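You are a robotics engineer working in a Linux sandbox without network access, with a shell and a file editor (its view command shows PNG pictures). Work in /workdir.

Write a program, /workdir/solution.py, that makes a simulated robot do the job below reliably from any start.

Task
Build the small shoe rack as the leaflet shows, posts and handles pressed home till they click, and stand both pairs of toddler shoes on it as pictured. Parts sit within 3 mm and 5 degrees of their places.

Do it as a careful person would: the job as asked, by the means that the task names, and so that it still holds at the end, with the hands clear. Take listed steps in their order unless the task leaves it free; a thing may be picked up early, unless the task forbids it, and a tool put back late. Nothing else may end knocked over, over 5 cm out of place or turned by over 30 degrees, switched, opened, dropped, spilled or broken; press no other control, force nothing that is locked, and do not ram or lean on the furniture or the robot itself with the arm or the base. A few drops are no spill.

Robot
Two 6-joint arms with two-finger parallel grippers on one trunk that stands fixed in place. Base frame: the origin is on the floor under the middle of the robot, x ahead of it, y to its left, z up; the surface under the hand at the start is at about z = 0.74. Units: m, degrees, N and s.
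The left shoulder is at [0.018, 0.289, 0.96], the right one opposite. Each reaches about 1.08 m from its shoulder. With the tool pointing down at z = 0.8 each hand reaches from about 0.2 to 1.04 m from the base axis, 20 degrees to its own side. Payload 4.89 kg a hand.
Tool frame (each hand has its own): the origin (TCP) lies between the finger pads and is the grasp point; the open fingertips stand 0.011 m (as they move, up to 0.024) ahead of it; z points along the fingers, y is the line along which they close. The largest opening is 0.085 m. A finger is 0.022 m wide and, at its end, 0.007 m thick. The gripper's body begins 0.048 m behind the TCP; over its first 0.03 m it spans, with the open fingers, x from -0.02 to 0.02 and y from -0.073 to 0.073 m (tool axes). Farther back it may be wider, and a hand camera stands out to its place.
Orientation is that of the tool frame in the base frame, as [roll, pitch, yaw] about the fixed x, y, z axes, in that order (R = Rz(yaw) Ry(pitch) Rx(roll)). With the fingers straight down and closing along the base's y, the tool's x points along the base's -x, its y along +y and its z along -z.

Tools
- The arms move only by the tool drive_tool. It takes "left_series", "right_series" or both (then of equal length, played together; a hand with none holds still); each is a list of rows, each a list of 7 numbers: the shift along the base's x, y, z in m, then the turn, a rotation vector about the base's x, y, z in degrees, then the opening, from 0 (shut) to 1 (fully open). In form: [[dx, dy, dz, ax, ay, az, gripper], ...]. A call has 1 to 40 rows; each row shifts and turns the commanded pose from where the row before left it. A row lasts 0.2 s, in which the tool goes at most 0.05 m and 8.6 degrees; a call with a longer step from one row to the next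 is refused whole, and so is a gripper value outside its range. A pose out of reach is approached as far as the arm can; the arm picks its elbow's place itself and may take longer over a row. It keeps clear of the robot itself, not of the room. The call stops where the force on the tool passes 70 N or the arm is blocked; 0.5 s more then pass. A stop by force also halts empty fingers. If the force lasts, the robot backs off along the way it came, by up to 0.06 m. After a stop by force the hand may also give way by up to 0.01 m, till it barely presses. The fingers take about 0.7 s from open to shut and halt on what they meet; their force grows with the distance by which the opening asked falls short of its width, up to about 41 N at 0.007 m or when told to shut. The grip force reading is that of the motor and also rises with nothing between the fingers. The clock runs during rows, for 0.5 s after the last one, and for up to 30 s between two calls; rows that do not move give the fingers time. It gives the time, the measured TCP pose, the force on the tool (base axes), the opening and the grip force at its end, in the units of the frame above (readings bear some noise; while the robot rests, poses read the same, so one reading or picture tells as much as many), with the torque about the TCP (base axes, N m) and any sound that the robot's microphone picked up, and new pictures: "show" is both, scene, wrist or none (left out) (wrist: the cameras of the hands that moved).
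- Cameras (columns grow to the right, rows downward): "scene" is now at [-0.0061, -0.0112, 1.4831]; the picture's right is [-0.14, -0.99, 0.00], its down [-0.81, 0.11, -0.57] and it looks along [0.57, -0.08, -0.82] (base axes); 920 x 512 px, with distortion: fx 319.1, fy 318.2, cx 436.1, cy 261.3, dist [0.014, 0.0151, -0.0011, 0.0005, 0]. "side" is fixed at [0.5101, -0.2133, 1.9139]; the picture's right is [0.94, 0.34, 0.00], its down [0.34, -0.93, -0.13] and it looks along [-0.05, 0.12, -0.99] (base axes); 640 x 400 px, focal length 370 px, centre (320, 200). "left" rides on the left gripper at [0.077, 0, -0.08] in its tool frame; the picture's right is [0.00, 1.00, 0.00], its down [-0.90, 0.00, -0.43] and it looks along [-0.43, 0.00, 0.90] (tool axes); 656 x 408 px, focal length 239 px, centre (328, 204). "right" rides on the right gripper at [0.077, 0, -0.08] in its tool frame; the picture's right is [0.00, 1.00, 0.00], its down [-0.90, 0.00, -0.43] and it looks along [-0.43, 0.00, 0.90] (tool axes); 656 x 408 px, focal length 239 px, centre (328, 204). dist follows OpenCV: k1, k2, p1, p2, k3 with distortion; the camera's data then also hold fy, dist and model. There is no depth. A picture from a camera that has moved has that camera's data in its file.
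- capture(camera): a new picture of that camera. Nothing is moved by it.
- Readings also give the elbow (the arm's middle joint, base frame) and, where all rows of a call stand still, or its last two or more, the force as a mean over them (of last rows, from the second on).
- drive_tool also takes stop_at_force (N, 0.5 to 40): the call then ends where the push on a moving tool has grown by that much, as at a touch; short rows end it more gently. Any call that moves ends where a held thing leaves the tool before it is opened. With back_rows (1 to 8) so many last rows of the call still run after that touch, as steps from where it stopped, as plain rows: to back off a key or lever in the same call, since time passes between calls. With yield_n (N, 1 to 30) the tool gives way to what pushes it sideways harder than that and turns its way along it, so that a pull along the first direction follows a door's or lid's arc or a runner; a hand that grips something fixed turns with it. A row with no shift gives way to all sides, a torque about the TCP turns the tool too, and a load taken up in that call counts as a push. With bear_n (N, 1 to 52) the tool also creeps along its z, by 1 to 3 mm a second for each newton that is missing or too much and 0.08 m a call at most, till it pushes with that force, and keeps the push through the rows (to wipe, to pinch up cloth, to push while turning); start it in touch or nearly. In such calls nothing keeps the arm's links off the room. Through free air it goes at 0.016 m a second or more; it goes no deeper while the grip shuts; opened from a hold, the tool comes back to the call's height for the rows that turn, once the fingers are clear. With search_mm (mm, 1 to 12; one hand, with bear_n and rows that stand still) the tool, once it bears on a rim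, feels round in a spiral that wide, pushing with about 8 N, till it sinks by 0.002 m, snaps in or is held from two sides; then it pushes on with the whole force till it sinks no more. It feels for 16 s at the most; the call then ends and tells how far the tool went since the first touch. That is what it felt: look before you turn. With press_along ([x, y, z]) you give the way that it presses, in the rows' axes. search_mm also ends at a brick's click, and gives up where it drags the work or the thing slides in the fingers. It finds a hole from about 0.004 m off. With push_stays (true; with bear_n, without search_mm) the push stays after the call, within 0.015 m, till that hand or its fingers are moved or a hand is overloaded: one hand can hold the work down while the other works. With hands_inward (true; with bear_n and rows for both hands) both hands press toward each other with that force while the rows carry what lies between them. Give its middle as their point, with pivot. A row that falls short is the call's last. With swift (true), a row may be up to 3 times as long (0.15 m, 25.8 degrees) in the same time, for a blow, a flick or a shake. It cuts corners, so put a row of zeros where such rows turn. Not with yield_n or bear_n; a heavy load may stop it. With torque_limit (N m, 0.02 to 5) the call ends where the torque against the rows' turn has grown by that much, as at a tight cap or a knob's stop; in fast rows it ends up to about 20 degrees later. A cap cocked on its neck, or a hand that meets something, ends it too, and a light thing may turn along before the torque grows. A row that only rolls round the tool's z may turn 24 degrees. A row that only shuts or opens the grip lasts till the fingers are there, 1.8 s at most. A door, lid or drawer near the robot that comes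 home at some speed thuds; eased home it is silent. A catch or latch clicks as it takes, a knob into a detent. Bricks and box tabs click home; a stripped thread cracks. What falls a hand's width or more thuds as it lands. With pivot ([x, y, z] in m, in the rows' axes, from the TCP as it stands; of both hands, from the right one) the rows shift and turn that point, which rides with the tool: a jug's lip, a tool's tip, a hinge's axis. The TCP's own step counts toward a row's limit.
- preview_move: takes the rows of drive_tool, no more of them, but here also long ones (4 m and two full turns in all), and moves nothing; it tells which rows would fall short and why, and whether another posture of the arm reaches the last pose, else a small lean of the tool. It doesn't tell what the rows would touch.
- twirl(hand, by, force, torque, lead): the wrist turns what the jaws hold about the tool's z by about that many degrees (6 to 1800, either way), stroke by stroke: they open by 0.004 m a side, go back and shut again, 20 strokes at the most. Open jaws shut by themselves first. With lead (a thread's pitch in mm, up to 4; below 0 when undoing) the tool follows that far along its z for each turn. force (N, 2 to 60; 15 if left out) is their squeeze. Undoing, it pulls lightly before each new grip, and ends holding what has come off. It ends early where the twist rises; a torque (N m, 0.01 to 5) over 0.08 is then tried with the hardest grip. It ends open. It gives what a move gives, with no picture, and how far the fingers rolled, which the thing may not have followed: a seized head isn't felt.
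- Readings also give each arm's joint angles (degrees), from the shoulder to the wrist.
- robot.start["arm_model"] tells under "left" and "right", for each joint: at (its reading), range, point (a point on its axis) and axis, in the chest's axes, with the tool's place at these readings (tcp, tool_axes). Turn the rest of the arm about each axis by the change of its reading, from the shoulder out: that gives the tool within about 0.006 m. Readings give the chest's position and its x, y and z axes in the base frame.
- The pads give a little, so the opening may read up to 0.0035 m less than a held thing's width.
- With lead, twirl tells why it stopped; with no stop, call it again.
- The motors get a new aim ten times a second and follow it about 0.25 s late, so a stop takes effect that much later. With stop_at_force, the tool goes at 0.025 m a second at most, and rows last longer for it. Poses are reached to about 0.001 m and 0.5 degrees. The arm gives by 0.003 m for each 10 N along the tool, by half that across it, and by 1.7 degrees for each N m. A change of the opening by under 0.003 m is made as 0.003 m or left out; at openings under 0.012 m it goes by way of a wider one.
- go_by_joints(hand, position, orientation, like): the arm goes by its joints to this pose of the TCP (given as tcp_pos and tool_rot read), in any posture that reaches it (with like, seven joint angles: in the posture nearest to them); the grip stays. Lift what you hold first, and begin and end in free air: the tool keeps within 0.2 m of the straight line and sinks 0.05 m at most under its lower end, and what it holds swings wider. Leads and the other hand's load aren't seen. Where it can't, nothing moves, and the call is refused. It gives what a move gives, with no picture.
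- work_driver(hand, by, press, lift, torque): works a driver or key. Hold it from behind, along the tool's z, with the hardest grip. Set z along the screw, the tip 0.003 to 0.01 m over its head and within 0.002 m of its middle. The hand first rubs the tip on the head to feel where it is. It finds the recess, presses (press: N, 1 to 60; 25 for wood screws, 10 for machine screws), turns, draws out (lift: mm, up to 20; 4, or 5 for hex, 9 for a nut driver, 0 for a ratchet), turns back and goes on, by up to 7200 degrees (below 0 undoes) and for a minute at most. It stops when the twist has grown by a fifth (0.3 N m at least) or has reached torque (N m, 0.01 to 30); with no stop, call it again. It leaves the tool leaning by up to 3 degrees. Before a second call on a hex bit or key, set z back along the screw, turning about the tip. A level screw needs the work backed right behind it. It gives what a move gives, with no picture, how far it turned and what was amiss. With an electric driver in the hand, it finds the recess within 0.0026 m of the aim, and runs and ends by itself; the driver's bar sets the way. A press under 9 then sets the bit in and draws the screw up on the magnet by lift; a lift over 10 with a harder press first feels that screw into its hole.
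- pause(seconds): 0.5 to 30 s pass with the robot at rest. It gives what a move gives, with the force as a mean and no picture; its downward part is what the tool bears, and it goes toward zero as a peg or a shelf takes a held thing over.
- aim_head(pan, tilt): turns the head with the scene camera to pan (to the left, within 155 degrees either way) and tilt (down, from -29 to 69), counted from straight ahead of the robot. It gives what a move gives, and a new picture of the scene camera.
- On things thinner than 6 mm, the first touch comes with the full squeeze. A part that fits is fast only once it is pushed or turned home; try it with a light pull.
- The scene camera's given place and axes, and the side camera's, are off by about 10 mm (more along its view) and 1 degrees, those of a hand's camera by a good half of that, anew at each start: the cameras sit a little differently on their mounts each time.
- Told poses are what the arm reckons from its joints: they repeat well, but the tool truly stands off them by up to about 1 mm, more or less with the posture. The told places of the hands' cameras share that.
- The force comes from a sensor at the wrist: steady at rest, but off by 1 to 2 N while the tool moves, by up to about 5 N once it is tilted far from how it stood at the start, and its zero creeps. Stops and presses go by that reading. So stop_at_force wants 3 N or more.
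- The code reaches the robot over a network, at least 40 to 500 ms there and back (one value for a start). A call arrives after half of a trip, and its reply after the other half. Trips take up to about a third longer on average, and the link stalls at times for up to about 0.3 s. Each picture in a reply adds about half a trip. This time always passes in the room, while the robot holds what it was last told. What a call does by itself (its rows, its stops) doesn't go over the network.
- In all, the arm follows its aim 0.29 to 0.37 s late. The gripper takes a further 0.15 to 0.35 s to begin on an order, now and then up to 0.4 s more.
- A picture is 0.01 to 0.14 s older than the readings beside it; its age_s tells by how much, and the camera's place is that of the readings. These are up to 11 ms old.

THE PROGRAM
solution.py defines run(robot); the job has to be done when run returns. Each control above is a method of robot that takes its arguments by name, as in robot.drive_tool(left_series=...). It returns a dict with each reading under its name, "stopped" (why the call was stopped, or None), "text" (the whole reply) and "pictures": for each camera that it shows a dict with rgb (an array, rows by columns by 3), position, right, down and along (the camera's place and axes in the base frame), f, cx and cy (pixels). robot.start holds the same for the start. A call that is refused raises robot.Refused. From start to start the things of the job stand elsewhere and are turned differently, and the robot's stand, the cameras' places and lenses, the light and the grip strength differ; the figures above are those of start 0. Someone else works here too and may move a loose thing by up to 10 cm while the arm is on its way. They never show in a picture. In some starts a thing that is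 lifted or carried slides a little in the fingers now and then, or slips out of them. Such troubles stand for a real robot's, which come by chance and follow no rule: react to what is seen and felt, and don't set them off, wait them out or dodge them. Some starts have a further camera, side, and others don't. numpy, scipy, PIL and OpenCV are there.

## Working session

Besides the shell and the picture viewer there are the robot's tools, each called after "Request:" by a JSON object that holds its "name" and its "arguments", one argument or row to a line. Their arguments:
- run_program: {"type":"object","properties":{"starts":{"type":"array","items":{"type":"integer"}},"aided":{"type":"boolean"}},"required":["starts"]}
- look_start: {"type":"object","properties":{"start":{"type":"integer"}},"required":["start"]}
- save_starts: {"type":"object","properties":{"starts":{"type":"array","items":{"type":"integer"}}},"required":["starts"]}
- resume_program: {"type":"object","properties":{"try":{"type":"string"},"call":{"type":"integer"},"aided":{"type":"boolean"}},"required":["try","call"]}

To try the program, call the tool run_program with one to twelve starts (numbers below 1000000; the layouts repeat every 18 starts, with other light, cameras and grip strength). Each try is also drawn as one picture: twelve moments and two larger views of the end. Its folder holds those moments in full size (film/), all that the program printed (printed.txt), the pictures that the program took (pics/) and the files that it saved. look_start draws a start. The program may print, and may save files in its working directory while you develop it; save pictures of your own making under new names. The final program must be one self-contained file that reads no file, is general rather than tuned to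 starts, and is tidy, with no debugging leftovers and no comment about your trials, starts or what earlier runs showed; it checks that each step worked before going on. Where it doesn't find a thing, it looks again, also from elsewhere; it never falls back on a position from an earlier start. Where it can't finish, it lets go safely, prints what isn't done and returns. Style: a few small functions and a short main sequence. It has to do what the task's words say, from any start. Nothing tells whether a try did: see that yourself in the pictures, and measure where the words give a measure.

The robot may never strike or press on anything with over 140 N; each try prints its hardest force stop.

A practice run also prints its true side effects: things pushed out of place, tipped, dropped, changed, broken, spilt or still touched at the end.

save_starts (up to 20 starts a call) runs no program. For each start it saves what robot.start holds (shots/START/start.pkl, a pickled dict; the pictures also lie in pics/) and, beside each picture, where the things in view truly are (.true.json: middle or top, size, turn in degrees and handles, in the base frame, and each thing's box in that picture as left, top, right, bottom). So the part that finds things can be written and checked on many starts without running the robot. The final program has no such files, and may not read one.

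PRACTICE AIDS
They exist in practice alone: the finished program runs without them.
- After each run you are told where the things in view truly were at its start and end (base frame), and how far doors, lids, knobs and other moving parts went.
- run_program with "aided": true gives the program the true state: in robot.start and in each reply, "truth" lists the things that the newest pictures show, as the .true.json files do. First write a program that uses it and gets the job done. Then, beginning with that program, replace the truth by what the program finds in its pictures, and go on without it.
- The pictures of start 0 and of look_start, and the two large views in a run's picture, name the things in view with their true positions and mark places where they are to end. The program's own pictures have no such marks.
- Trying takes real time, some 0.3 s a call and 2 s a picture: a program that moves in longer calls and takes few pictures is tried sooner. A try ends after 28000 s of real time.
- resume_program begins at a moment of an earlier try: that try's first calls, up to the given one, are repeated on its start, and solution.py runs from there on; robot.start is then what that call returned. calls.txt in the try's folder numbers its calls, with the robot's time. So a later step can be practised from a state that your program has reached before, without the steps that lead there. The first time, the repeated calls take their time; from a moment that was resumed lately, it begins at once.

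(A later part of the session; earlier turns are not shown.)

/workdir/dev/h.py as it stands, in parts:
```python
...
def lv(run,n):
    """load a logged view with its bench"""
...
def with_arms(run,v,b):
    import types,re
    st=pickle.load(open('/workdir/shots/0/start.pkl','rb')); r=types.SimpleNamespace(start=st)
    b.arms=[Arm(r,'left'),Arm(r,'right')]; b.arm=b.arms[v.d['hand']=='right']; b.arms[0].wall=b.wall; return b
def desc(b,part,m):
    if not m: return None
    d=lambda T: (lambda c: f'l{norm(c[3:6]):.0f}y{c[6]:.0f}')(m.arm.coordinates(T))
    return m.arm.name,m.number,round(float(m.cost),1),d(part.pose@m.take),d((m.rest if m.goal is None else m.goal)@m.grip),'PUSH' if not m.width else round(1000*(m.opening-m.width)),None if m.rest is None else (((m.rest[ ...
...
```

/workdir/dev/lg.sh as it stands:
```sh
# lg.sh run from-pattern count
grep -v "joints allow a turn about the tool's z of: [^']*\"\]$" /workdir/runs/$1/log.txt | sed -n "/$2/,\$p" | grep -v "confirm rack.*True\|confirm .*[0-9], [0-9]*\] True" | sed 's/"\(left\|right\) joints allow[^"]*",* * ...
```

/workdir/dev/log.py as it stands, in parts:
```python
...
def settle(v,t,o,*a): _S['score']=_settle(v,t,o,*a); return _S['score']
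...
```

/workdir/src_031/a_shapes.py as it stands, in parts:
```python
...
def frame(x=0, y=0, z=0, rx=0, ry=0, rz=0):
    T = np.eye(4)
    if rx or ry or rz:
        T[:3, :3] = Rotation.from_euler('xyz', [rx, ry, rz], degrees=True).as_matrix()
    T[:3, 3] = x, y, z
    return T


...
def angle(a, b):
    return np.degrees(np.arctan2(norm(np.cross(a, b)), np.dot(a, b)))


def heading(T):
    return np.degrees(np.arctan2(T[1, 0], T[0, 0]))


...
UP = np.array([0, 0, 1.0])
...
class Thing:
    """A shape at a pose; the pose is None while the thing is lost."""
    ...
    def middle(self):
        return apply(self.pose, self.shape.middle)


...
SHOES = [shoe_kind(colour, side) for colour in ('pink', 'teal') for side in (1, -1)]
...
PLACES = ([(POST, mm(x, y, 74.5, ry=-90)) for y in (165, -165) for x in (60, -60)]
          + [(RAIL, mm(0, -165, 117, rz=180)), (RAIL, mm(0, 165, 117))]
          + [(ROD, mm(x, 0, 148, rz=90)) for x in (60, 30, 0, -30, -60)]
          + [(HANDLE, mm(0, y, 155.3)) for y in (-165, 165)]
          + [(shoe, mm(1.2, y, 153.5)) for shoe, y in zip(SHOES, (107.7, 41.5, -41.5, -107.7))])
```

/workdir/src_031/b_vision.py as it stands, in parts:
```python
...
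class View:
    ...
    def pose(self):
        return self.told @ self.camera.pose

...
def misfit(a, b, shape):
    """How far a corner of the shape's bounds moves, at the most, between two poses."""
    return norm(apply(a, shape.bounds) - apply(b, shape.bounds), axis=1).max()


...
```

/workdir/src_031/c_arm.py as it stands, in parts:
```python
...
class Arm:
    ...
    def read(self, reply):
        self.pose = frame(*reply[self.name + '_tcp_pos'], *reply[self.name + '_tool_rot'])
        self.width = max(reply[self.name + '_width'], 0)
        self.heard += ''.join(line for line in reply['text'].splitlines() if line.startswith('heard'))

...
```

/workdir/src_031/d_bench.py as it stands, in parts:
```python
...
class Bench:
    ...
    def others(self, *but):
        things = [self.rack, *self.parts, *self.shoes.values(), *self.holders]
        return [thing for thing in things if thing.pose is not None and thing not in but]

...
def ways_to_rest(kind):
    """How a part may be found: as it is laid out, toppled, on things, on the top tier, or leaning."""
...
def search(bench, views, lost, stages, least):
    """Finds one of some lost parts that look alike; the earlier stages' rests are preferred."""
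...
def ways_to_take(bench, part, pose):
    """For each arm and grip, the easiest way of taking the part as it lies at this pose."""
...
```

```bash
cd /workdir; cat src/a_shapes.py; cat src/b_vision.py
```

```text
"""Builds the small shoe rack as its leaflet shows and stands both pairs of shoes on it.

Poses are 4 x 4 matrices in the base frame (m, degrees); shapes are given in mm. A part's own
frame has x along its length, y along the line on which the fingers close, and z up.
"""
from collections import Counter
from contextlib import suppress
from dataclasses import dataclass, replace
from functools import cache, partial
from itertools import cycle, permutations, product

import cv2
import numpy as np
from numpy.linalg import inv, norm
from scipy.spatial import ConvexHull, KDTree
from scipy.spatial.transform import Rotation


# ---------------------------------------------------------------- frames

def frame(x=0, y=0, z=0, rx=0, ry=0, rz=0):
    T = np.eye(4)
    if rx or ry or rz:
        T[:3, :3] = Rotation.from_euler('xyz', [rx, ry, rz], degrees=True).as_matrix()
    T[:3, 3] = x, y, z
    return T


def mm(x=0, y=0, z=0, **turns):
    return frame(x / 1000, y / 1000, z / 1000, **turns)


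def twist(shift, turn):
    T = frame(*shift)
    T[:3, :3] = Rotation.from_rotvec(turn, degrees=True).as_matrix()
    return T


def turn_of(T):
    return Rotation.from_matrix(T[:3, :3]).as_rotvec(degrees=True)


def apply(T, points):
    return np.asarray(points) @ T[:3, :3].T + T[:3, 3]


def angle(a, b):
    return np.degrees(np.arctan2(norm(np.cross(a, b)), np.dot(a, b)))


def heading(T):
    return np.degrees(np.arctan2(T[1, 0], T[0, 0]))


def wrap(degrees):
    return (degrees + 180) % 360 - 180


def up(T, height):
    return frame(z=height) @ T


def back(T, distance):
    return T @ frame(z=-distance)


UP = np.array([0, 0, 1.0])
DOWN = frame(ry=180)


# ---------------------------------------------------------------- shapes

def dotted(a, b, spacing):
    return np.linspace(a, b, int(norm(a - b) / spacing) + 2)


class Piece:
    """A convex piece of one colour. A piece without a colour only hides what is behind it."""

    def __init__(self, colour, corners):
        self.colour, self.corners = colour, np.array(corners) / 1000
        hull = ConvexHull(self.corners)
        self.planes = np.unique(hull.equations.round(6), axis=0)
        skin = np.vstack([dotted(a, point, 0.003) for a, b, c in self.corners[hull.simplices]
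                          for point in dotted(b, c, max(0.008, norm(b - c) / 8))])
        self.skin = skin[np.unique((skin / 0.004).round(), axis=0, return_index=True)[1]]

    def moved(self, T):
        return Piece(self.colour, 1000 * apply(T, self.corners))

    def gap(self, points):
        """How far the nearest of the points stays outside; below 0 if one is inside."""
        return (points @ self.planes[:, :3].T + self.planes[:, 3]).max(1).min(initial=1)


class Shape:
    """Convex pieces. Coloured points within the telling ones are the marks by which it is found.
    `lit` says how far round its underside the outline can be seen, from 0 to 1."""

    def __init__(self, pieces, telling=None, soft=False, lit=0.15):
        self.pieces, self.soft, self.lit = pieces, soft, lit
        self.skin = np.vstack([piece.skin for piece in pieces])
        self.bounds = np.array(list(product(*zip(self.skin.min(0) - 0.001, self.skin.max(0) + 0.001))))
        self.middle = self.bounds.mean(0)
        marks = [(p.colour, point) for p in telling or pieces if p.colour
                 for point in p.skin + np.clip((p.corners.mean(0) - p.skin) / 2, -0.003, 0.003)]
        self.marks = marks[::len(marks) // 70 + 1]


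class Thing:
    """A shape at a pose; the pose is None while the thing is lost."""

    def __init__(self, shape, pose=None, kind=None):
        self.shape, self.pose, self.kind = shape, pose, kind
        self.socket = None   # its pose on the rack, while it is stuck there the wrong way up

    def skin(self):
        return apply(self.pose, self.shape.skin)

    def middle(self):
        return apply(self.pose, self.shape.middle)


def box(colour, xs, ys, zs):
    return Piece(colour, list(product(xs, ys, zs)))


def tube(colour, a, b, radius, chamfer=0):
    _, u, v = np.linalg.svd([np.subtract(b, a)])[2]
    turns = np.linspace(0, 2 * np.pi, 24, endpoint=False)[:, None]
    rim = 1.005 * (np.cos(turns) * u + np.sin(turns) * v)
    inward = np.subtract(b, a) * chamfer / norm(np.subtract(b, a))
    return Piece(colour, np.vstack([a + rim * (radius - chamfer), a + inward + rim * radius,
                                    b + rim * (radius - chamfer), b - inward + rim * radius]))


def tier_pieces():
    sockets = [tube('blue', (x, y, 0), (x, y, 34), 13.5) for x in (-60, 60) for y in (-165, 165)]
    beams = [box('blue', (-46.4, 46.4), (y - 12.8, y + 12.8), (9.3, 26.8)) for y in (-165, 165)]
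    rods = [tube('white', (x, -156, 18.5), (x, 156, 18.5), 5.5) for x in range(-60, 61, 30)]
    return sockets + beams + rods


def rail_pieces():
    """Two sockets and a rib under a beam; on it six teeth, two pegs and, toward +y, the wall."""
    sockets = [tube('blue', (x, 0, 0), (x, 0, 20), 13) for x in (-60, 60)]
    pegs = [tube('blue', (x, 0, 38), (x, 0, 45.5), 3) for x in (-45, 45)]
    teeth = [box('blue', np.clip((x - 8.3, x + 8.3), -73.5, 73.5), (-13, 7), (25, 37.5))
             for x in range(-75, 76, 30)]
    return sockets + pegs + teeth + [box('blue', (-46, 46), (-1.5, 1.5), (8, 21)),
                                     box('blue', (-73.5, 73.5), (-13, 13), (20.4, 25.3)),
                                     box('blue', (-73.5, 73.5), (6.7, 13), (25, 38.3))]


def handle_pieces():
    half = [(-61.7, 0, 8), (-61.7, 0, 27), (-59.7, 0, 34.5), (-54.2, 0, 40), (-46.7, 0, 42)]
    bow = half + [(-x, y, z) for x, y, z in half[::-1]]
    return [box('blue', (-73.5, 73.5), (-12.3, 12.3), (0, 8))] + [
        tube('white', a, b, 6) for a, b in zip(bow, bow[1:])]


# Cuts through a left shoe from heel to toe: x; the sole's bottom, top, left and right;
# the upper's left and right at half height; its top's x, z, left and right.
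SHOE_CUTS = [(-67.1, 4.8, 16.8, 4.4, -4.2, 5.5, -6.2, -61.3, 52.2, 4.6, -3.9),
             (-61.6, 3.7, 16.1, 13.8, -13.0, 13.7, -12.7, -58.7, 48.8, 12.5, -11.5),
             (-50.4, 2.0, 14.9, 19.0, -18.4, 18.1, -16.9, -47.4, 40.7, 17.3, -16.2),
             (-23.8, 3.3, 16.5, 20.8, -17.4, 19.0, -18.2, -24.1, 39.6, 17.4, -16.8),
             (-5.4, 3.9, 15.2, 23.2, -17.3, 20.4, -15.7, -1.4, 50.1, 12.8, -10.8),
             (12.6, 2.8, 13.1, 27.1, -22.5, 22.7, -18.7, 14.7, 45.5, 10.4, -9.0),
             (29.2, 2.6, 14.5, 28.9, -27.6, 22.8, -21.6, 30.3, 36.0, 9.5, -10.7),
             (43.7, 3.8, 14.5, 25.6, -27.2, 19.9, -21.8, 48.6, 32.1, 9.3, -8.0),
             (56.6, 5.8, 17.1, 18.0, -22.0, 12.8, -15.8, 60.8, 29.7, 3.0, -4.7),
             (66.7, 7.2, 19.0, 5.9, -8.1, 2.0, -8.9, 57.7, 24.6, 1.0, -6.0)]
SHOE_TONGUE = [(-22, 15, 66), (-24, 19, 38), (8, 18, 28), (30, 9, 32), (28, 8, 35), (0, 10, 53)]
SHOE_STRIPE = [(30, 7, 20), (30, 7, 37), (62, 7, 31), (67, 7, 21)]


def shoe_shape(colour, side):
    sole, upper, collar = [], [], []
    for x, z0, z1, left, right, mid_left, mid_right, top_x, z, top_left, top_right in SHOE_CUTS:
        x1 = x * 0.985
        sole.append([(x, y * side, h) for y in (left, right) for h in (z0, z1)])
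        collar.append([(top_x, y * side, h) for y in (top_left, top_right) for h in (z, z + 5)])
        upper.append([(x1, y * side, z1) for y in (left - 1, right + 1)] + collar[-1][::2] + [
            (0.7 * x1 + 0.3 * top_x, y * side, 0.45 * z1 + 0.55 * z) for y in (mid_left, mid_right)])
    pieces = [Piece(tint, a + b) for tint, cuts in (('white', sole), (colour, upper), (None, collar[:4]))
              for a, b in zip(cuts, cuts[1:])]
    pieces += [Piece(None, [(x, y * s, z) for x, y, z in trim for s in (-1, 1)])
               for trim in ([SHOE_TONGUE, SHOE_STRIPE] if colour == 'pink' else [SHOE_TONGUE])]
    return Shape(pieces, [box(colour, (12, 56), (-20, 20), (16, 26)), box(colour, (-62, 0), (-18, 18), (20, 24)),
                          box('white', (-18, 2), (-10, 10), (52, 58))], soft=True, lit=0.6)


@cache
def hand_shape(opening):
    """The gripper in its tool frame, open by so many mm: two pads, their links, body and camera."""
    gap, tip = opening / 2, 24 - 13 * (opening / 85) ** 2.5
    pad = [(x, gap + y, tip + z) for x in (-11, 11) for y, z in ((0, 0), (7, 0), (0, -38), (13, -38))]
    link = [(x, gap + y, tip + z) for x in (-13, 13) for y, z in ((4, -38), (15, -38), (32, -47))]
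    link += [(x, y, -90) for x in (-20, 20) for y in (2, 68)]
    return Shape([Piece(None, np.multiply(corners, (1, s, 1))) for corners in (pad, link) for s in (-1, 1)] + [
        box(None, (-20, 20), (-30, 30), (-75, -55)), box(None, (-43, 43), (-43, 43), (-100, -78)),
        tube(None, (0, 0, -250), (0, 0, -95), 60), box(None, (60, 105), (-25, 25), (-140, -85))])


# ---------------------------------------------------------------- the parts and their places

@dataclass(eq=False)
class Kind:
    name: str
    shape: Shape
    rests: list            # the ways in which it stands or lies
    twins: list            # the turns that leave it as it was
    grips: list            # tool poses in its frame, each with its width there
    spare: float           # how much wider than that the fingers open
    leans: tuple = ()      # tilts from which it falls upright
    clicks: bool = False   # it is pressed home
    shoe: str = ''         # the colour of its pair


def grips(width, x, y, z, shifts=(0,), pitches=(0,), rolls=(0,), short=0):
    return [(mm(x + shift, y, z, rx=roll) @ frame(ry=pitch) @ mm(z=short, rz=turn) @ DOWN, width / 1000)
            for shift, pitch, roll, turn in product(shifts, pitches, rolls, (0, 180))]


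def turns(rx=(0,), ry=(0,), rz=(0,)):
    return [frame(rz=c) @ frame(rx=a, ry=b) for a, b, c in product(rx, ry, rz)]


def shoe_kind(colour, side):
    return Kind(f'{"left" if side > 0 else "right"} {colour} shoe', shoe_shape(colour, side),
                turns(rx=(0, 102, -102)), turns(),
                grips(38, -18, 2 * side, 41, pitches=(0, 12, -12, 25, -25))
                + grips(38, 25, 0, 20, rolls=(90, -90), short=12), 0.022, (25, 30, 36), shoe=colour)


TIER = Shape(tier_pieces())
RING = Shape([tube(None, (0, 0, 0), (0, 0, 12), 14.5)])
STANDS = Shape([box(None, (x - 8, x + 8), (-21, 21), (0, 14)) for x in (-105, 105)])
LEAFLET = Shape([box('white', (115, 200), (-350, 350), (-10, 200))])
HELD_POST = Shape([tube('white', (-64, 0, 0), (62.5, 0, 0), 8, 1.3)], lit=1)   # its bright end looks longer
POST = Kind('post', Shape([tube('white', (-62.5, 0, 0), (62.5, 0, 0), 8, 1.3)]),
            turns(ry=(-90, 0)), turns(rx=range(0, 360, 30)),
            grips(16, 55.5, 0, 0, pitches=(90,))[:1] + grips(16, 45, 0, 0, pitches=(45, 30, 60))
            + grips(16, -42, 0, 0, pitches=(-30, -40), short=19)
            + grips(16, 0, 0, 0, (0, 25, -25, 50, -50), short=16), 0.02, clicks=True)
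RAIL = Kind('end rail', Shape(rail_pieces()), turns(rx=(0, 90, -90)), turns(),
            grips(26, 0, 0, 36, (0, 30, -30), (0, 20, -20))
            + grips(30, 0, 0, 23, (15, -15), rolls=(90, -90), short=16), 0.018, (16, 20, 24))
ROD = Kind('rod', Shape([tube('white', (-171, 0, 0), (171, 0, 0), 5.5, 0.8)]),
           turns(), turns(rx=(0, 9, -9, 18, -18, 30, -30), rz=(0, 180)),
           grips(11, 0, 0, 14, (0, 35, -35, 70, -70, 105, -105, 135, -135)), 0.017)
HANDLE = Kind('handle', Shape(handle_pieces()), turns(rx=(0, 102.2)), turns(rz=(0, 180)),
              grips(12, 0, 0, 47, (0, 25, -25), (0, 20, -20))
              + grips(12, 0, 0, 42, (0, 25, -25), rolls=(95, 82)), 0.015, (20, 25, 30, 36), clicks=True)
SHOES = [shoe_kind(colour, side) for colour in ('pink', 'teal') for side in (1, -1)]

# The leaflet's steps: each part's pose in the frame of the rack, whose long side runs along y.
PLACES = ([(POST, mm(x, y, 74.5, ry=-90)) for y in (165, -165) for x in (60, -60)]
          + [(RAIL, mm(0, -165, 117, rz=180)), (RAIL, mm(0, 165, 117))]
          + [(ROD, mm(x, 0, 148, rz=90)) for x in (60, 30, 0, -30, -60)]
          + [(HANDLE, mm(0, y, 155.3)) for y in (-165, 165)]
          + [(shoe, mm(1.2, y, 153.5)) for shoe, y in zip(SHOES, (107.7, 41.5, -41.5, -107.7))])


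# ---------------------------------------------------------------- pictures

class Camera:
    """What is learnt about a hand's camera: how it sits on its mount, and its colour balance."""

    def __init__(self):
        self.pose, self.grey = np.eye(4), None


class View:
    """One picture of a hand's camera."""

    def __init__(self, picture, camera, hand):
        self.camera, self.hand = camera, hand
        self.told = frame(*picture['position'])
        self.told[:3, :3] = Rotation.from_matrix(
            np.c_[picture['right'], picture['down'], picture['along']]).as_matrix()
        self.lens = np.array([[picture['f'], 0, picture['cx'] - 0.5],
                              [0, picture['f'], picture['cy'] - 0.5], [0, 0, 1]])
        self.rgb = picture['rgb'].astype(np.float32)
        self.size = self.rgb.shape[1::-1]
        if camera.grey is None:
            camera.grey = mat_colour(self.rgb)
        r, g, b = (self.rgb / camera.grey).transpose(2, 0, 1)
        self.tint = dict(blue=b - r, white=np.minimum(r, b), pink=(r + b) / 2 - g, teal=g - r)
        total, least = (r + g + b) / 3 + 0.1, np.minimum(np.minimum(r, g), b)
        ground = cv2.medianBlur(np.clip(100 * least, 90, 160).astype(np.uint8), 71) / np.float32(100)
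        self.likeness = {colour: np.clip(value, -1, 1) for colour, value in dict(
            blue=np.minimum(b - r - 0.35 * total, 2 * (b - 1.15 * g)) / total * 6,
            white=np.minimum(least / ground - 1.22, 3 * (least / total - 0.72)) * 5,
            pink=np.minimum(r - g - 0.15 * total, 2 * (b - g)) / total * 10,
            teal=np.minimum(g - r - 0.3 * total, 2 * (1.2 * g - b)) / total * 6,
            wood=np.minimum(r - b - 0.3 * total, 3 * (g - b)) / total * 8).items()}
        for colour in ('pink', 'teal'):
            self.likeness[colour] = cv2.morphologyEx(
                cv2.medianBlur(self.likeness[colour], 3), cv2.MORPH_CLOSE, np.ones((19, 19)))

    @property
    def pose(self):
        return self.told @ self.camera.pose

    def project(self, points):
        """The pixels and the depths of points."""
        q = apply(inv(self.pose), points)
        return (q @ self.lens.T)[:, :2] / np.maximum(q[:, 2:], 1e-3), q[:, 2]

    def cast(self, things, pixels):
        """The depth and the colour of what the models put at these pixels."""
        rays = np.c_[pixels, np.ones(len(pixels))] @ inv(self.lens).T @ self.pose[:3, :3].T
        depth, colour = np.full(len(rays), np.inf), np.full(len(rays), '', object)

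        def within(corners):
            spots = self.project(apply(thing.pose, corners))[0]
            return np.flatnonzero(((pixels >= spots.min(0)) & (pixels <= spots.max(0))).all(1))

        for thing in [self.hand, *things]:
            eye, ways = apply(inv(thing.pose), self.pose[:3, 3]), rays @ thing.pose[:3, :3]
            for piece in thing.shape.pieces if len(within(thing.shape.bounds)) else []:
                i = within(piece.corners)
                slope = ways[i] @ piece.planes[:, :3].T + 1e-12
                reach = -(piece.planes[:, :3] @ eye + piece.planes[:, 3]) / slope
                entry = np.where(slope < 0, reach, 0).max(1)
                hit = (entry > 0) & (entry < np.minimum(np.where(slope > 0, reach, np.inf).min(1), depth[i]))
                depth[i[hit]], colour[i[hit]] = entry[hit], piece.colour
        return depth, colour

    def clues(self, things):
        """For each colour, the pixels' votes for a further thing of that colour, and their weights.
        Where a known thing is, only a colour that it doesn't have can count."""
        covered = {colour: np.zeros(self.size[::-1], np.uint8) for colour in [None, *self.likeness]}
        for thing in [self.hand, *things]:
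            for piece in thing.shape.pieces:
                spots, depth = self.project(apply(thing.pose, piece.corners))
                if depth.min() > 0.001:
                    cv2.fillConvexPoly(covered[piece.colour], cv2.convexHull(spots.round().astype(np.int32)), 1)
        free, clues = cv2.dilate(sum(covered.values()), np.ones((3, 3))) == 0, {}
        for colour, likeness in self.likeness.items():
            weight = free | (likeness > 0) & (cv2.dilate(covered[colour] + covered[None], np.ones((7, 7))) == 0)
            clues[colour] = np.dstack([likeness * weight, weight])
        return clues

    def flatten(self, image, grid, size):
        """An image of this view, laid onto the plane whose cells `grid` takes to the base frame."""
        to_pixels = self.lens @ (inv(self.pose) @ grid)[:3, [0, 1, 3]]
        return cv2.warpPerspective(image, to_pixels, size, flags=cv2.INTER_LINEAR | cv2.WARP_INVERSE_MAP)

    def outline(self, thing, others, step=4):
        """Visible points on the border of each colour of a thing, with their outward normals."""
        points, normals, colours = [np.zeros((0, 3))], [np.zeros((0, 2))], []
        for piece in thing.shape.pieces:
            corners = apply(thing.pose, piece.corners)
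            spots, depth = self.project(corners)
            if piece.colour and depth.min() > 0.01:
                a = cv2.convexHull(spots.astype(np.float32), returnPoints=False)[:, 0]
                b = np.roll(a, -1)
                sides = spots[b] - spots[a]
                way = np.r_[0, np.cumsum(norm(sides, axis=1))]
                e, f = np.divmod(np.interp(np.arange(step / 2, way[-1], step), way, range(len(way))), 1)
                e = e.astype(int)
                f = (f * depth[a[e]] / (f * depth[a[e]] + (1 - f) * depth[b[e]]))[:, None]
                points.append(corners[a[e]] * (1 - f) + corners[b[e]] * f)
                normals.append(sides[e, ::-1] * (1, -1) / np.diff(way)[e, None])
                colours += [piece.colour] * len(e)
        points, normals, colours = np.vstack(points), np.vstack(normals), np.array(colours, object)
        pixels, depth = self.project(points)
        probes = np.vstack([pixels + offset * normals for offset in (-1, 0.3, 3)])
        there, hue = (a.reshape(3, -1) for a in self.cast([thing, *others], probes))
        seen = (hue[0] == colours) & (hue[1:] != colours).all(0) & np.not_equal(hue[2], None)
        seen &= (there[1] > depth) & (there[2] > depth - 0.003)
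        seen &= ((pixels > 4) & (pixels < np.subtract(self.size, 5))).all(1)
        return points[seen], normals[seen], colours[seen]

    def edges(self, thing, others, reach):
        """Outline points, how far (px) the picture's edge lies outside each (nan where there
        is none within reach), and how that changes per metre that the point moves.
        What fades into shadow is left out: the undersides, and all between the fingers."""
        points, normals, colours = self.outline(thing, others)
        pixels, depth = self.project(points)
        offsets = np.arange(-reach - 2, reach + 2.1, 0.5)
        profile = np.zeros((len(points), len(offsets)))
        for colour, aside in product(set(colours), (-1, 0, 1)):
            i = colours == colour
            line = (pixels + aside * normals[:, ::-1] * (-1, 1))[i, None] + offsets[:, None] * normals[i, None]
            profile[i] += cv2.remap(self.tint[colour], line.astype(np.float32), None, cv2.INTER_LINEAR,
                                    borderMode=cv2.BORDER_REPLICATE) / 3
        fall, offsets = profile[:, :-4] - profile[:, 4:], offsets[3:-3]
        a, b, c = fall[:, :-2], fall[:, 1:-1], fall[:, 2:]
        peaks = np.where((b >= a) & (b >= c) & (b > 0.09), b * np.exp(-0.5 * (offsets / reach) ** 2), 0)
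        best = np.arange(len(points)), peaks.argmax(1)
        miss = offsets[best[1]] + (0.25 * (a - c) / np.minimum(a - 2 * b + c, -1e-6))[best]
        miss[peaks[best] == 0] = np.nan
        slant = ((pixels - self.lens[:2, 2]) * normals).sum(1)
        pulls = np.c_[normals * self.lens[0, 0], -slant] / depth[:, None] @ self.pose[:3, :3].T
        lit = pulls[:, 2] > -thing.shape.lit * norm(pulls, axis=1)
        lit &= (abs(apply(inv(self.hand.pose), points)) > (0.015, 0.025, 0.024)).any(1)
        return points[lit], miss[lit], pulls[lit]


def mat_colour(rgb):
    """The commonest dull colour in a picture of the whole work."""
    pixels = cv2.blur(rgb, (5, 5))[:rgb.shape[0] // 2].reshape(-1, 3)
    pixels = pixels[np.ptp(pixels, axis=1) < 0.35 * pixels.max(1)]
    colour = np.median(pixels, axis=0)
    for _ in range(10):
        colour = pixels[norm(pixels - colour, axis=1) < 0.25 * norm(colour)].mean(0)
    return colour


def leverage(about, points, pulls):
    """Pixels gained per mm and per degree of a small move in the frame `about`."""
    points, pulls = apply(inv(about), points), pulls @ about[:3, :3]
    return np.c_[pulls / 1000, np.radians(np.cross(points, pulls))]


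def adjust(rows, misses, play, drift, reach):
    """A robust least squares step, with each unknown held near its first value within its play."""
    found = ~np.isnan(misses)
    rows, misses, step = rows[found], misses[found], np.zeros(len(play))
    hold = 1 / np.square(play)
    for scale in (reach / 2, reach / 4, reach / 5, reach / 5):
        weighted = rows.T / (1 + ((misses - rows @ step) / scale) ** 2) / 4
        step = np.linalg.solve(weighted @ rows + np.diag(hold), weighted @ misses - hold * drift)
    return step


def refine(views, thing, others, play, reaches=(6, 4, 2.5), about=None):
    """Moves a thing's model onto the edges in the pictures. `play` says how far (mm, degrees)
    it is likely to be off along and about the axes of the frame `about`."""
    about = frame(*thing.middle()) if about is None else about
    drift = np.zeros(6)
    for reach in reaches:
        points, misses, pulls = map(np.concatenate, zip(*(view.edges(thing, others, reach) for view in views)))
        step = adjust(leverage(about, points, pulls), misses, play, drift, reach)
        moved = about @ twist(step[:3] / 1000, step[3:])
        thing.pose, about, drift = moved @ inv(about) @ thing.pose, moved, drift + step


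def support(views, thing, others, tolerance=None):
    """The share of a thing's outline that lies on an edge; each picture may be a little off as a whole."""
    left = []
    for view in views:
        _, misses, pulls = view.edges(thing, others, 3)
        rows = pulls @ view.pose[:3, :2] / 1000
        left += list(misses - rows @ adjust(rows, misses, (1, 1), 0, 4))
    return np.sum(np.abs(left) < (tolerance or (1.9 if thing.shape.soft else 1.5))) / (len(left) + 5)


def clash(thing, others):
    """How deep a thing reaches into the others."""
    return -min([0] + [piece.gap(skin) for other in others for skin in [apply(inv(other.pose), thing.skin())]
                       for piece in other.shape.pieces])


def settle(views, thing, others, flat=False):
    """Fits a thing as it rests or, where that is clearly better, tilted; gives its support.
    One that should stand `flat` is taken to do so unless that fits badly."""
    give = (2, 4, 4) if thing.shape.soft and not flat else (0.05, 0.05, 0.05)
    refine(views, thing, others, (10, 10, *give, 10), (10, 8, 6, 4, 3, 2.5) if thing.shape.soft else (6, 4, 2.5))
    score, tilted = support(views, thing, others), Thing(thing.shape, thing.pose)
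    if thing.kind and 0.3 < score < (0.65 if flat else 0.9):
        refine(views, tilted, others, (10, 10, 6, 8, 8, 10), (8, 6, 4, 3, 2.5))
        better = support(views, tilted, others)
        if better > score + 0.08 and clash(tilted, others) < clash(thing, others) + 0.001:
            thing.pose, score = tilted.pose, better
    return score


def calibrate(views, tier):
    """Finds how the cameras sit on the hands, and the tier, from many views of the tier."""
    cameras = list({id(view.camera): view.camera for view in views}.values())
    play = np.r_[20, 20, 10, 0.01, 0.01, 3, np.tile([6, 6, 6, 0.7, 0.7, 0.7], len(cameras))]
    drift, ends = np.zeros(len(play)), Shape([piece for piece in TIER.pieces if piece.colour == 'blue'])
    for reach in (14, 12, 9, 6, 4, 3, 2.5):
        tier.shape, rows, misses = ends if reach > 5 else TIER, [], []
        for view in views:
            points, miss, pulls = view.edges(tier, [], reach)
            own = -leverage(view.pose, points, pulls)
            rows.append(np.hstack([leverage(tier.pose, points, pulls)]
                                  + [own * (camera is view.camera) for camera in cameras]))
            misses.append(miss)
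        step = adjust(np.vstack(rows), np.concatenate(misses), play, drift, reach)
        drift += step
        for item, part in zip([tier, *cameras], step.reshape(-1, 6)):
            item.pose = item.pose @ twist(part[:3] / 1000, part[3:])


CELL, RIM = 0.004, 50


def guesses(clues, shape, rests, corner, size):
    """The few poses at which the shape's marks get the most votes from the views' clues.
    It is tried in each rest and heading on a level grid of `size` cells that begins at `corner`."""
    colours, marks = zip(*shape.marks)

    @cache
    def layer(colour, level):
        grid = frame(*corner + CELL * np.array([-RIM, -RIM, level])) @ np.diag([CELL, CELL, 1, 1])
        votes = sum(view.flatten(clue[colour], grid, np.add(size, 2 * RIM)) for view, clue in clues.items())
        return (votes[..., 0] - 0.15) / (votes[..., 1] + 0.5)

    def peaks(pose):
        pose[:2, 3] -= apply(pose, shape.middle)[:2]
        cells = (apply(pose, marks) / CELL).round().astype(int) + (RIM, RIM, 0)
        scores = sum(layer(colour, k)[j:j + size[1], i:i + size[0]] for colour, (i, j, k) in zip(colours, cells))
        for _ in range(4):
            _, score, _, cell = cv2.minMaxLoc(scores)
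            cv2.circle(scores, cell, 8, -len(marks), -1)
            yield score / len(marks), frame(*corner + CELL * np.r_[cell, 0]) @ pose

    found = []
    for rest in rests:
        steps = int(np.ptp(apply(rest, marks)[:, :2], axis=0).max() / 0.024) * 10 + 1
        tried = [peak for yaw in np.linspace(0, 360, steps, endpoint=False) for peak in peaks(frame(rz=yaw) @ rest)]
        for _ in range(5):
            found += sorted(tried, key=lambda guess: -guess[0])[:1]
            tried = [guess for guess in tried if misfit(guess[1], found[-1][1], shape) > 0.025]
    found.sort(key=lambda guess: -guess[0])
    return [pose for score, pose in found[:12 + len(rests) // 2] if score > max(found[0][0] - 0.35, -0.2)]


def misfit(a, b, shape):
    """How far a corner of the shape's bounds moves, at the most, between two poses."""
    return norm(apply(a, shape.bounds) - apply(b, shape.bounds), axis=1).max()


def lying(shape, turn, level):
    """The pose of a shape that is turned so and rests on this level."""
    return up(turn, level - apply(turn, shape.skin)[:, 2].min())


def filling(clues, thing):
    """The mean vote, from -1 to 1, for those of a thing's marks that it doesn't hide itself."""
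    colours, marks = zip(*thing.shape.marks)
    votes = np.array([-0.15, 0.5]) * len(marks)
    for view, clue in clues.items():
        pixels = view.project(apply(thing.pose, marks))[0].round().astype(int)
        for (u, v), colour, shown in zip(pixels, colours, view.cast([thing], pixels)[1]):
            if colour == shown and 0 <= u < view.size[0] and 0 <= v < view.size[1]:
                votes += clue[colour][v, u]
    return votes[0] / votes[1]
```

```bash
cd /workdir; sed -n 199,206p runs/031_start153/log.txt | cut -c1-200; cat > /tmp/q1.py <<'E'
exec(open('/workdir/dev/h.py').read())
for n in (15,70,76,77,83,89,101,125):
    v,b=lv('031_start153',n)
    print(n,'wall',round(b.wall,3),[(p.kind.name,(p.middle()*1000).round(),round(heading(p.pose)),round(angle(p.pose[:3,2],UP))) for p in b.parts if p.kind.shoe and p.pose is not None])
E
python /tmp/q1.py; cat /tmp/t4.py; tail -30 runs/031_start153/printed.txt | head -5; ls runs/031_start153/film
```

```text
[226 t580] DONE handle
[226 t580] MISHAP no left pink shoe is within grasp
[241 t608]   survey 71 lost []
[241 t608] MISHAP no left pink shoe is within grasp
[256 t647]   survey 77 lost []
[256 t647] MISHAP no left pink shoe is within grasp
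[271 t684]   survey 83 lost []
[271 t684] MISHAP no left pink shoe is within grasp
15 wall 0.619 []
70 wall 0.617 [('left pink shoe', array([691., 456., 771.]), -23, 38), ('right pink shoe', array([497., 378., 785.]), 150, 2), ('left teal shoe', array([680., 309., 786.]), -179, 1), ('right teal shoe', array([523., 233., 787.]), -12, 3)]
76 wall 0.617 [('left pink shoe', array([691., 457., 770.]), -24, 35), ('right pink shoe', array([497., 378., 785.]), 149, 2), ('left teal shoe', array([680., 309., 785.]), -179, 1), ('right teal shoe', array([524., 235., 789.]), -13, 8)]
77 wall 0.617 [('left pink shoe', array([691., 457., 770.]), -24, 35), ('right pink shoe', array([497., 378., 785.]), 149, 2), ('left teal shoe', array([680., 309., 785.]), -179, 1), ('right teal shoe', array([524., 235., 789.]), -13, 8)]
83 wall 0.617 [('left pink shoe', array([692., 457., 770.]), -24, 35), ('right pink shoe', array([497., 378., 785.]), 150, 2), ('left teal shoe', array([680., 309., 786.]), -179, 2), ('right teal shoe', array([524., 234., 788.]), -12, 7)]
89 wall 0.617 [('left pink shoe', array([691., 457., 770.]), -25, 34), ('right pink shoe', array([497., 378., 785.]), 150, 2), ('left teal shoe', array([680., 309., 786.]), -179, 2), ('right teal shoe', array([524., 234., 789.]), -13, 6)]
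101 wall 0.617 [('left pink shoe', array([691., 457., 770.]), -24, 33), ('right pink shoe', array([497., 378., 785.]), 149, 1), ('left teal shoe', array([680., 309., 785.]), -178, 2), ('right teal shoe', array([524., 235., 788.]), -12, 9)]
125 wall 0.617 [('left pink shoe', array([691., 457., 771.]), -25, 33), ('right pink shoe', array([497., 379., 785.]), 150, 2), ('left teal shoe', array([680., 309., 786.]), -179, 2), ('right teal shoe', array([524., 234., 789.]), -13, 6)]
exec(open('/workdir/dev/h.py').read())
ims=[]
for n in map(int,sys.argv[2:]):
    v,b=lv(sys.argv[1],n); ims.append(draw(v,b.others(),1.2)); print(n,v.d['hand'],((v.hand.pose[:3,3]-b.origin)*1000).round())
save('/workdir/v/a.png',ims,2)
left pink shoe: no left pink shoe is within grasp; looking again
left pink shoe: no left pink shoe is within grasp; looking again
left pink shoe: no left pink shoe is within grasp; looking again
left pink shoe: no left pink shoe is within grasp; looking again
left pink shoe: no left pink shoe is within grasp; looking again
00_0s.png
01_30s.png
02_68s.png
03_121s.png
04_179s.png
05_226s.png
06_318s.png
07_402s.png
08_562s.png
09_699s.png
10_915s.png
11_1011s.png
```

```bash
cd /workdir; python /tmp/t4.py 031_start153 12 71 74 77; cat > /tmp/q2.py <<'E'
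exec(open('/workdir/dev/h.py').read())
import glob
for r in sorted(glob.glob('/workdir/runs/0*_start*')):
    s=int(r.split('start')[1])
    if s%18==9 and os.path.exists(r+'/log.txt'):
        print(r,[l.strip()[:150] for l in open(r+'/log.txt') if 'left pink' in l and ('search' in l or 'MOVE' in l or 'confirm' in l or 'inhand' in l)][:9])
E
python /tmp/q2.py
```

```text
12 right [-130. -360.  300.]
71 left [-101.  300.  300.]
74 left [-159.  404.  300.]
77 right [-160. -420.  300.]
/workdir/runs/013_start27 ["[33 t70]   search left pink shoe 1 ('right pink shoe', array([-193.7,  406.2,   31.5]), 150, 2)", "[33 t70]   search left pink shoe 1 ('left pink shoe', array([ -4.4, 472.3,  32.2]), -21, 1)", '[314 t676] MOVE left pink shoe left 0.8 [ -4.4 475.2  31.3] l13y-21 l0y-1', '[316 t687]   confirm left pink shoe [100] True 0.81 err [-1.8 -0.4  5.6] -1.0 tilt 9/15', '[318 t691]   confirm left pink shoe [101] True 0.83 err [-1.8  1.3  5.4] -1.0 tilt 11/15', '[318 t691]   confirm left pink shoe [100, 101] True 0.82 err [-1.4  1.9  5. ] -1.2 tilt 13/15', "[336 t724]   search left pink shoe 1 ('left pink shoe', array([ -2.1, 479.2,  31.7]), -24, 1)", '[336 t724] MOVE left pink shoe left 1.8 [ -1.9 479.3  31.6] l15y-22 l12y-1', '[339 t741]   confirm left pink shoe [108] True 0.83 err [-1.8 -0.3  6.1] -1.3 tilt 6/12']
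/workdir/runs/019_start45 ['[33 t82]   search left pink shoe 1 []', "[33 t82]   search left pink shoe 5 [('right pink shoe', array([ -5.5, 475.4,  30.6]), -22, 8, '')]", "[33 t82]   search left pink shoe 5 [('left pink shoe', array([-198.5,  401.8,   35.7]), 152, 8, '')]", '[236 t640] MOVE left pink shoe left 0.8 [ -4.9 475.6  29.5] l13y-22 l0y-0', '[238 t645]   confirm left pink shoe [73] True 0.81', '[240 t650]   confirm left pink shoe [74] True 0.84', '[240 t650]   confirm left pink shoe [73, 74] True 0.85', '[250 t677]   confirm left pink shoe [76] True 0.79', '[293 t802]   confirm left pink shoe [89] True 0.80']
/workdir/runs/020_start81 ["[33 t74]   search left pink shoe 1 [('right pink shoe', array([-197.9,  404.6,   33. ]), 151, 1, 'err [-1.3  0.7  2.5] 1.5 tilt 1/0')]", "[33 t74]   search left pink shoe 1 [('left pink shoe', array([ -8.4, 477.7,  31.2]), -24, 15, 'err [-4.8  0.7  5.7] -2.2 tilt 15/15')]", '[498 t1267] MOVE left pink shoe left 0.8 [ -7.6 477.3  29.8] l13y-22 l0y0', '[500 t1284]   confirm left pink shoe [153] True 0.83 err [-2.4 -2.1  4.2] 0.1 tilt 10/14', '[502 t1288]   confirm left pink shoe [154] True 0.82 err [-0.9 -1.5  3.8] -0.1 tilt 12/14', '[502 t1288]   confirm left pink shoe [153, 154] True 0.85 err [-0.3 -0.7  3.4] -0.1 tilt 14/14', '[511 t1312]   confirm left pink shoe [156] True 0.83 err [-1.3  0.3  3.1] 0.1 tilt 0/0']
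/workdir/runs/028_start99 ["[33 t68]   search left pink shoe 1 [('right pink shoe', array([-196.2,  405.2,   33.2]), 150, 2, '')]", '[33 t68]   search left pink shoe 1 []', "[33 t68]   search left pink shoe 5 [('left pink shoe', array([ -6.1, 477. ,  31.2]), -24, 15, '')]", '[240 t591] MOVE left pink shoe left 1.0 [ -5.2 476.8  30.3] l11y-23 l0y-0', '[243 t601]   confirm left pink shoe [73] True 0.85', '[245 t605]   confirm left pink shoe [74] True 0.84', '[245 t605]   confirm left pink shoe [73, 74] True 0.87', '[254 t627]   confirm left pink shoe [76] True 0.81', '[297 t738]   confirm left pink shoe [89] True 0.78']
/workdir/runs/031_start117 ["[33 t72]   search left pink shoe 1 [('right pink shoe', array([ -5.7, 475.4,  31.1]), -23, 9, '')]", '[33 t72]   search left pink shoe 1 []', "[33 t72]   search left pink shoe 5 [('left pink shoe', array([-198.6,  400.2,   36.7]), 152, 9, '')]", '[227 t577] MOVE left pink shoe left 1.0 [ -5.6 475.7  30.4] l12y-22 l0y-0', '[230 t587]   confirm left pink shoe [66] True 0.80', '[232 t591]   confirm left pink shoe [67] True 0.84', '[232 t591]   confirm left pink shoe [66, 67] True 0.84', '[241 t615]   confirm left pink shoe [69] True 0.80', '[280 t726]   confirm left pink shoe [80] True 0.81']
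/workdir/runs/031_start135 ['[33 t77]   search left pink shoe 1 []', "[33 t77]   search left pink shoe 5 [('right pink shoe', array([-196.5,  404.8,   32. ]), 149, 0, '')]", "[33 t77]   search left pink shoe 5 [('left pink shoe', array([ -4.7, 479.4,  26.9]), -23, 16, '')]", '[297 t849] MOVE left pink shoe left 0.9 [ -4.5 479.3  26.4] l9y-22 l0y-0', '[300 t859]   confirm left pink shoe [86] True 0.85', '[302 t864]   confirm left pink shoe [87] True 0.86', '[302 t864]   confirm left pink shoe [86, 87] True 0.87', '[311 t889]   confirm left pink shoe [89] True 0.83', '[354 t1009]   confirm left pink shoe [102] True 0.81']
/workdir/runs/031_start153 ['[33 t74]   search left pink shoe 1 []', "[33 t74]   search left pink shoe 5 [('right pink shoe', array([-196.5,  404.6,   32.5]), 150, 2, '')]", "[33 t74]   search left pink shoe 5 [('left pink shoe', array([ -2.5, 481.9,  18.5]), -23, 40, '')]"]
```

View /workdir/v/a.png

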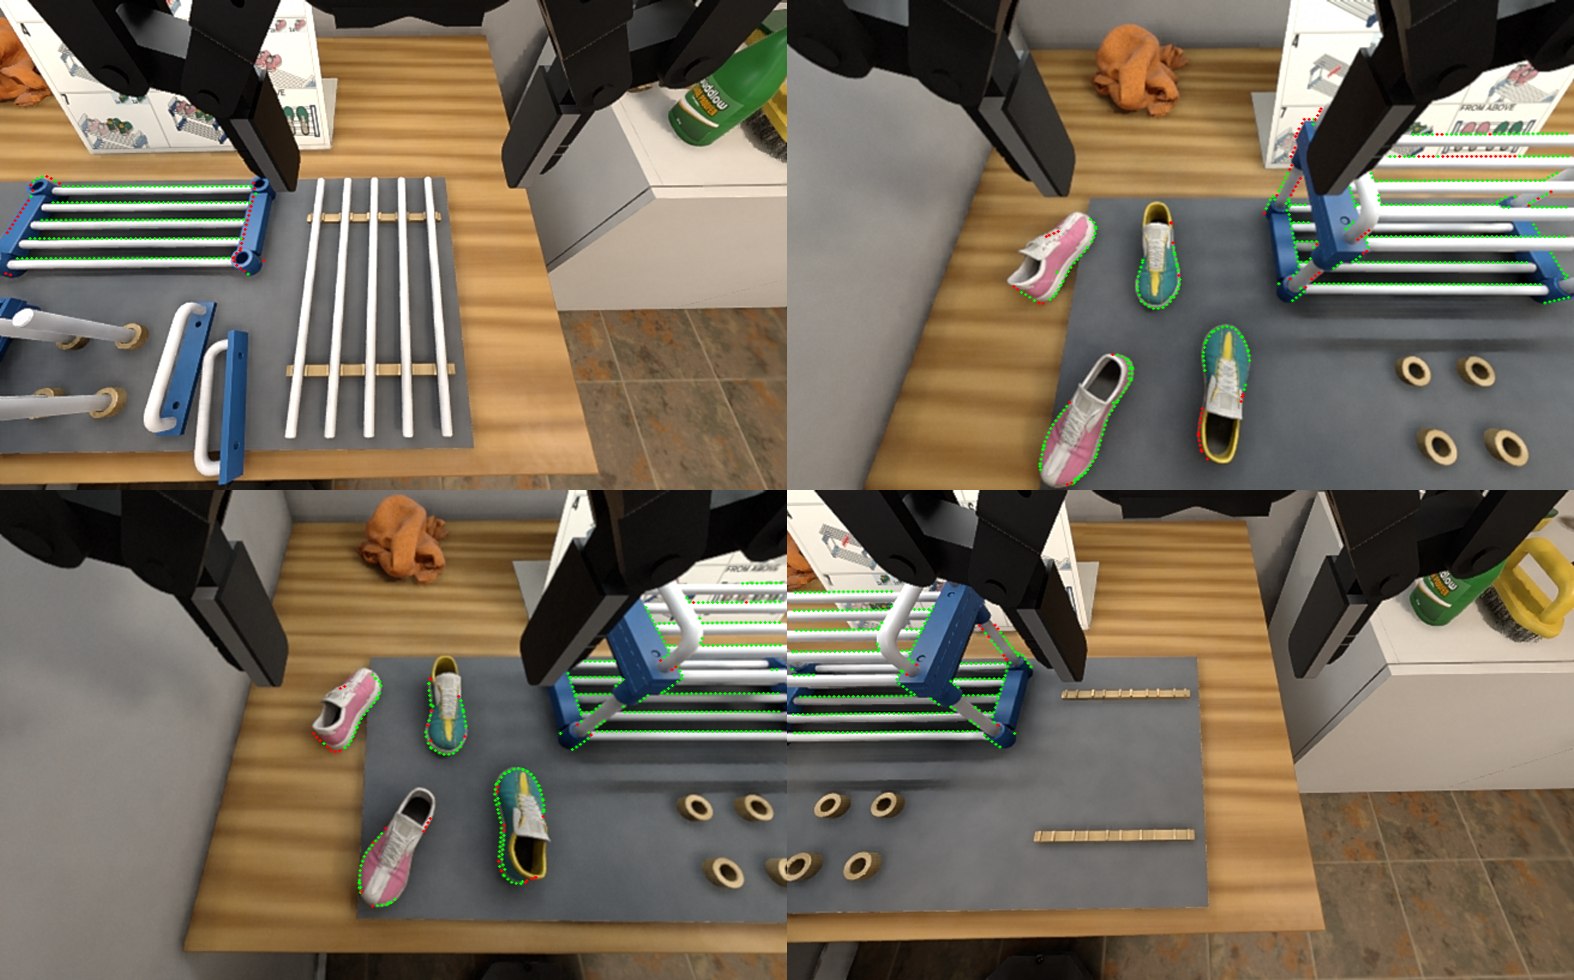

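```bash
cd /workdir; cat > /tmp/q3.py <<'E'
exec(open('/workdir/dev/h.py').read())
import time
def show(t,b): return (t.middle()*1000).round(), round(heading(t.pose)), round(angle(t.pose[:3,2],UP))
v,b=lv('031_start153',77); with_arms('',v,b)
p=next(p for p in b.parts if p.kind is SHOES[0]); bad=inv(b.rack.pose)@p.pose
goal=b.rack.pose@PLACES[13][1]
print('153',show(p,b),[desc(b,p,replace(m,goal=goal)) for m in ways_to_take(b,p,p.pose)])
for run,n in (('031_start135',86),('031_start117',66),('028_start99',73)):
    v,b=lv(run,n); p=next(p for p in b.parts if p.kind is SHOES[0])
    ov=[lv(run,k)[0] for k in (10,11,12,13,14,15)]
    for o in ov: o.camera=v.camera if o.d['hand']==v.d['hand'] else lv(run,n-3 if lv(run,n-3)[0].d['hand']!=v.d['hand'] else 22)[0].camera
    ov=[o for o in ov if o.d['hand']=='left']
    print(run,'as run',show(p,b),len(ov))
    # put the bad pose at the same place
    T=b.rack.pose@bad; 
    for name,views in (('close',[v]),('close+over',[v]+ov)):
        t=Thing(p.shape,T.copy(),p.kind); t.pose=frame(*(p.middle()-t.middle())*(1,1,0))@t.pose
        first=t.pose
        for k in range(3):
            s=settle(views,t,b.others(p)); print('  ',name,k,show(t,b),round(s,2),'misfit',round(1000*misfit(first,t.pose,t.shape)))
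    t0=time.time(); keep=p.pose; p.pose=None
    ok=search(b,[v]+ov,[p],ways_to_rest(p.kind),0.65); print('   search',ok,show(p,b),round(time.time()-t0))
E
OMP_NUM_THREADS=1 python /tmp/q3.py; sh dev/lg.sh 031_start135 "MISHAP|leant|blocked" 20; grep -c "! .*snap" runs/031_*/log.txt; grep -h "leant\|blocked\|WRIST" runs/031_*/log.txt | cut -c1-160 | head -40
```

```text
153 (array([691., 457., 770.]), -24, 35) []
031_start135 as run (array([689., 453., 778.]), -23, 13) 3
   close 0 (array([689., 460., 773.]), -22, 31) 0.89 misfit 18
   close 1 (array([689., 460., 773.]), -22, 30) 0.9 misfit 19
   close 2 (array([689., 460., 773.]), -22, 30) 0.9 misfit 19
   close+over 0 (array([691., 458., 772.]), -22, 26) 0.84 misfit 15
   close+over 1 (array([691., 457., 772.]), -22, 24) 0.83 misfit 16
   close+over 2 (array([691., 457., 773.]), -22, 23) 0.85 misfit 17
   search True (array([689., 453., 778.]), -21, 11) 33
031_start117 as run (array([687., 450., 781.]), -22, 9) 3
   close 0 (array([690., 459., 772.]), -22, 32) 0.89 misfit 19
   close 1 (array([689., 459., 772.]), -21, 31) 0.89 misfit 20
   close 2 (array([689., 459., 772.]), -21, 30) 0.89 misfit 21
   close+over 0 (array([692., 458., 769.]), -23, 33) 0.75 misfit 12
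   close+over 1 (array([692., 458., 769.]), -23, 32) 0.76 misfit 12
   close+over 2 (array([691., 458., 769.]), -23, 31) 0.76 misfit 13
   search True (array([688., 454., 778.]), -22, 16) 40
028_start99 as run (array([687., 451., 782.]), -23, 11) 3
   close 0 (array([690., 458., 773.]), -22, 32) 0.89 misfit 19
   close 1 (array([690., 458., 773.]), -22, 31) 0.89 misfit 19
   close 2 (array([689., 458., 773.]), -22, 31) 0.89 misfit 20
   close+over 0 (array([692., 458., 769.]), -23, 34) 0.78 misfit 10
   close+over 1 (array([692., 458., 770.]), -23, 34) 0.78 misfit 10
   close+over 2 (array([692., 458., 770.]), -23, 33) 0.77 misfit 11
   search True (array([687., 452., 780.]), -22, 14) 35
runs/031_start117/log.txt:6
runs/031_start120/log.txt:6
runs/031_start121/log.txt:6
runs/031_start122/log.txt:6
runs/031_start123/log.txt:6
runs/031_start125/log.txt:6
runs/031_start126/log.txt:6
runs/031_start128/log.txt:6
runs/031_start129/log.txt:6
runs/031_start132/log.txt:6
runs/031_start135/log.txt:6
runs/031_start153/log.txt:6
[233 t597]    WRIST 75
[234 t599]    WRIST 75
[238 t682]    WRIST 72
[240 t688]    WRIST 73
[241 t690]    WRIST 73
[253 t722]    WRIST 77
[254 t725]    WRIST 77
[245 t636]    WRIST 77
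[247 t641]    WRIST 73
[248 t644]    WRIST 72
[249 t646]    WRIST 73
[250 t647]    WRIST 73
[251 t649]    WRIST 72
[268 t706]    WRIST 72
[270 t711]    WRIST 74
[271 t713]    WRIST 72
[259 t701]    WRIST 73
[260 t703]    WRIST 73
[226 t570]    WRIST 75
[240 t693]    WRIST 77
[242 t698]    WRIST 76
[244 t704]    WRIST 71
[245 t706]    WRIST 70
[301 t864]    WRIST 77
[303 t869]    WRIST 72
[304 t871]    WRIST 72
```

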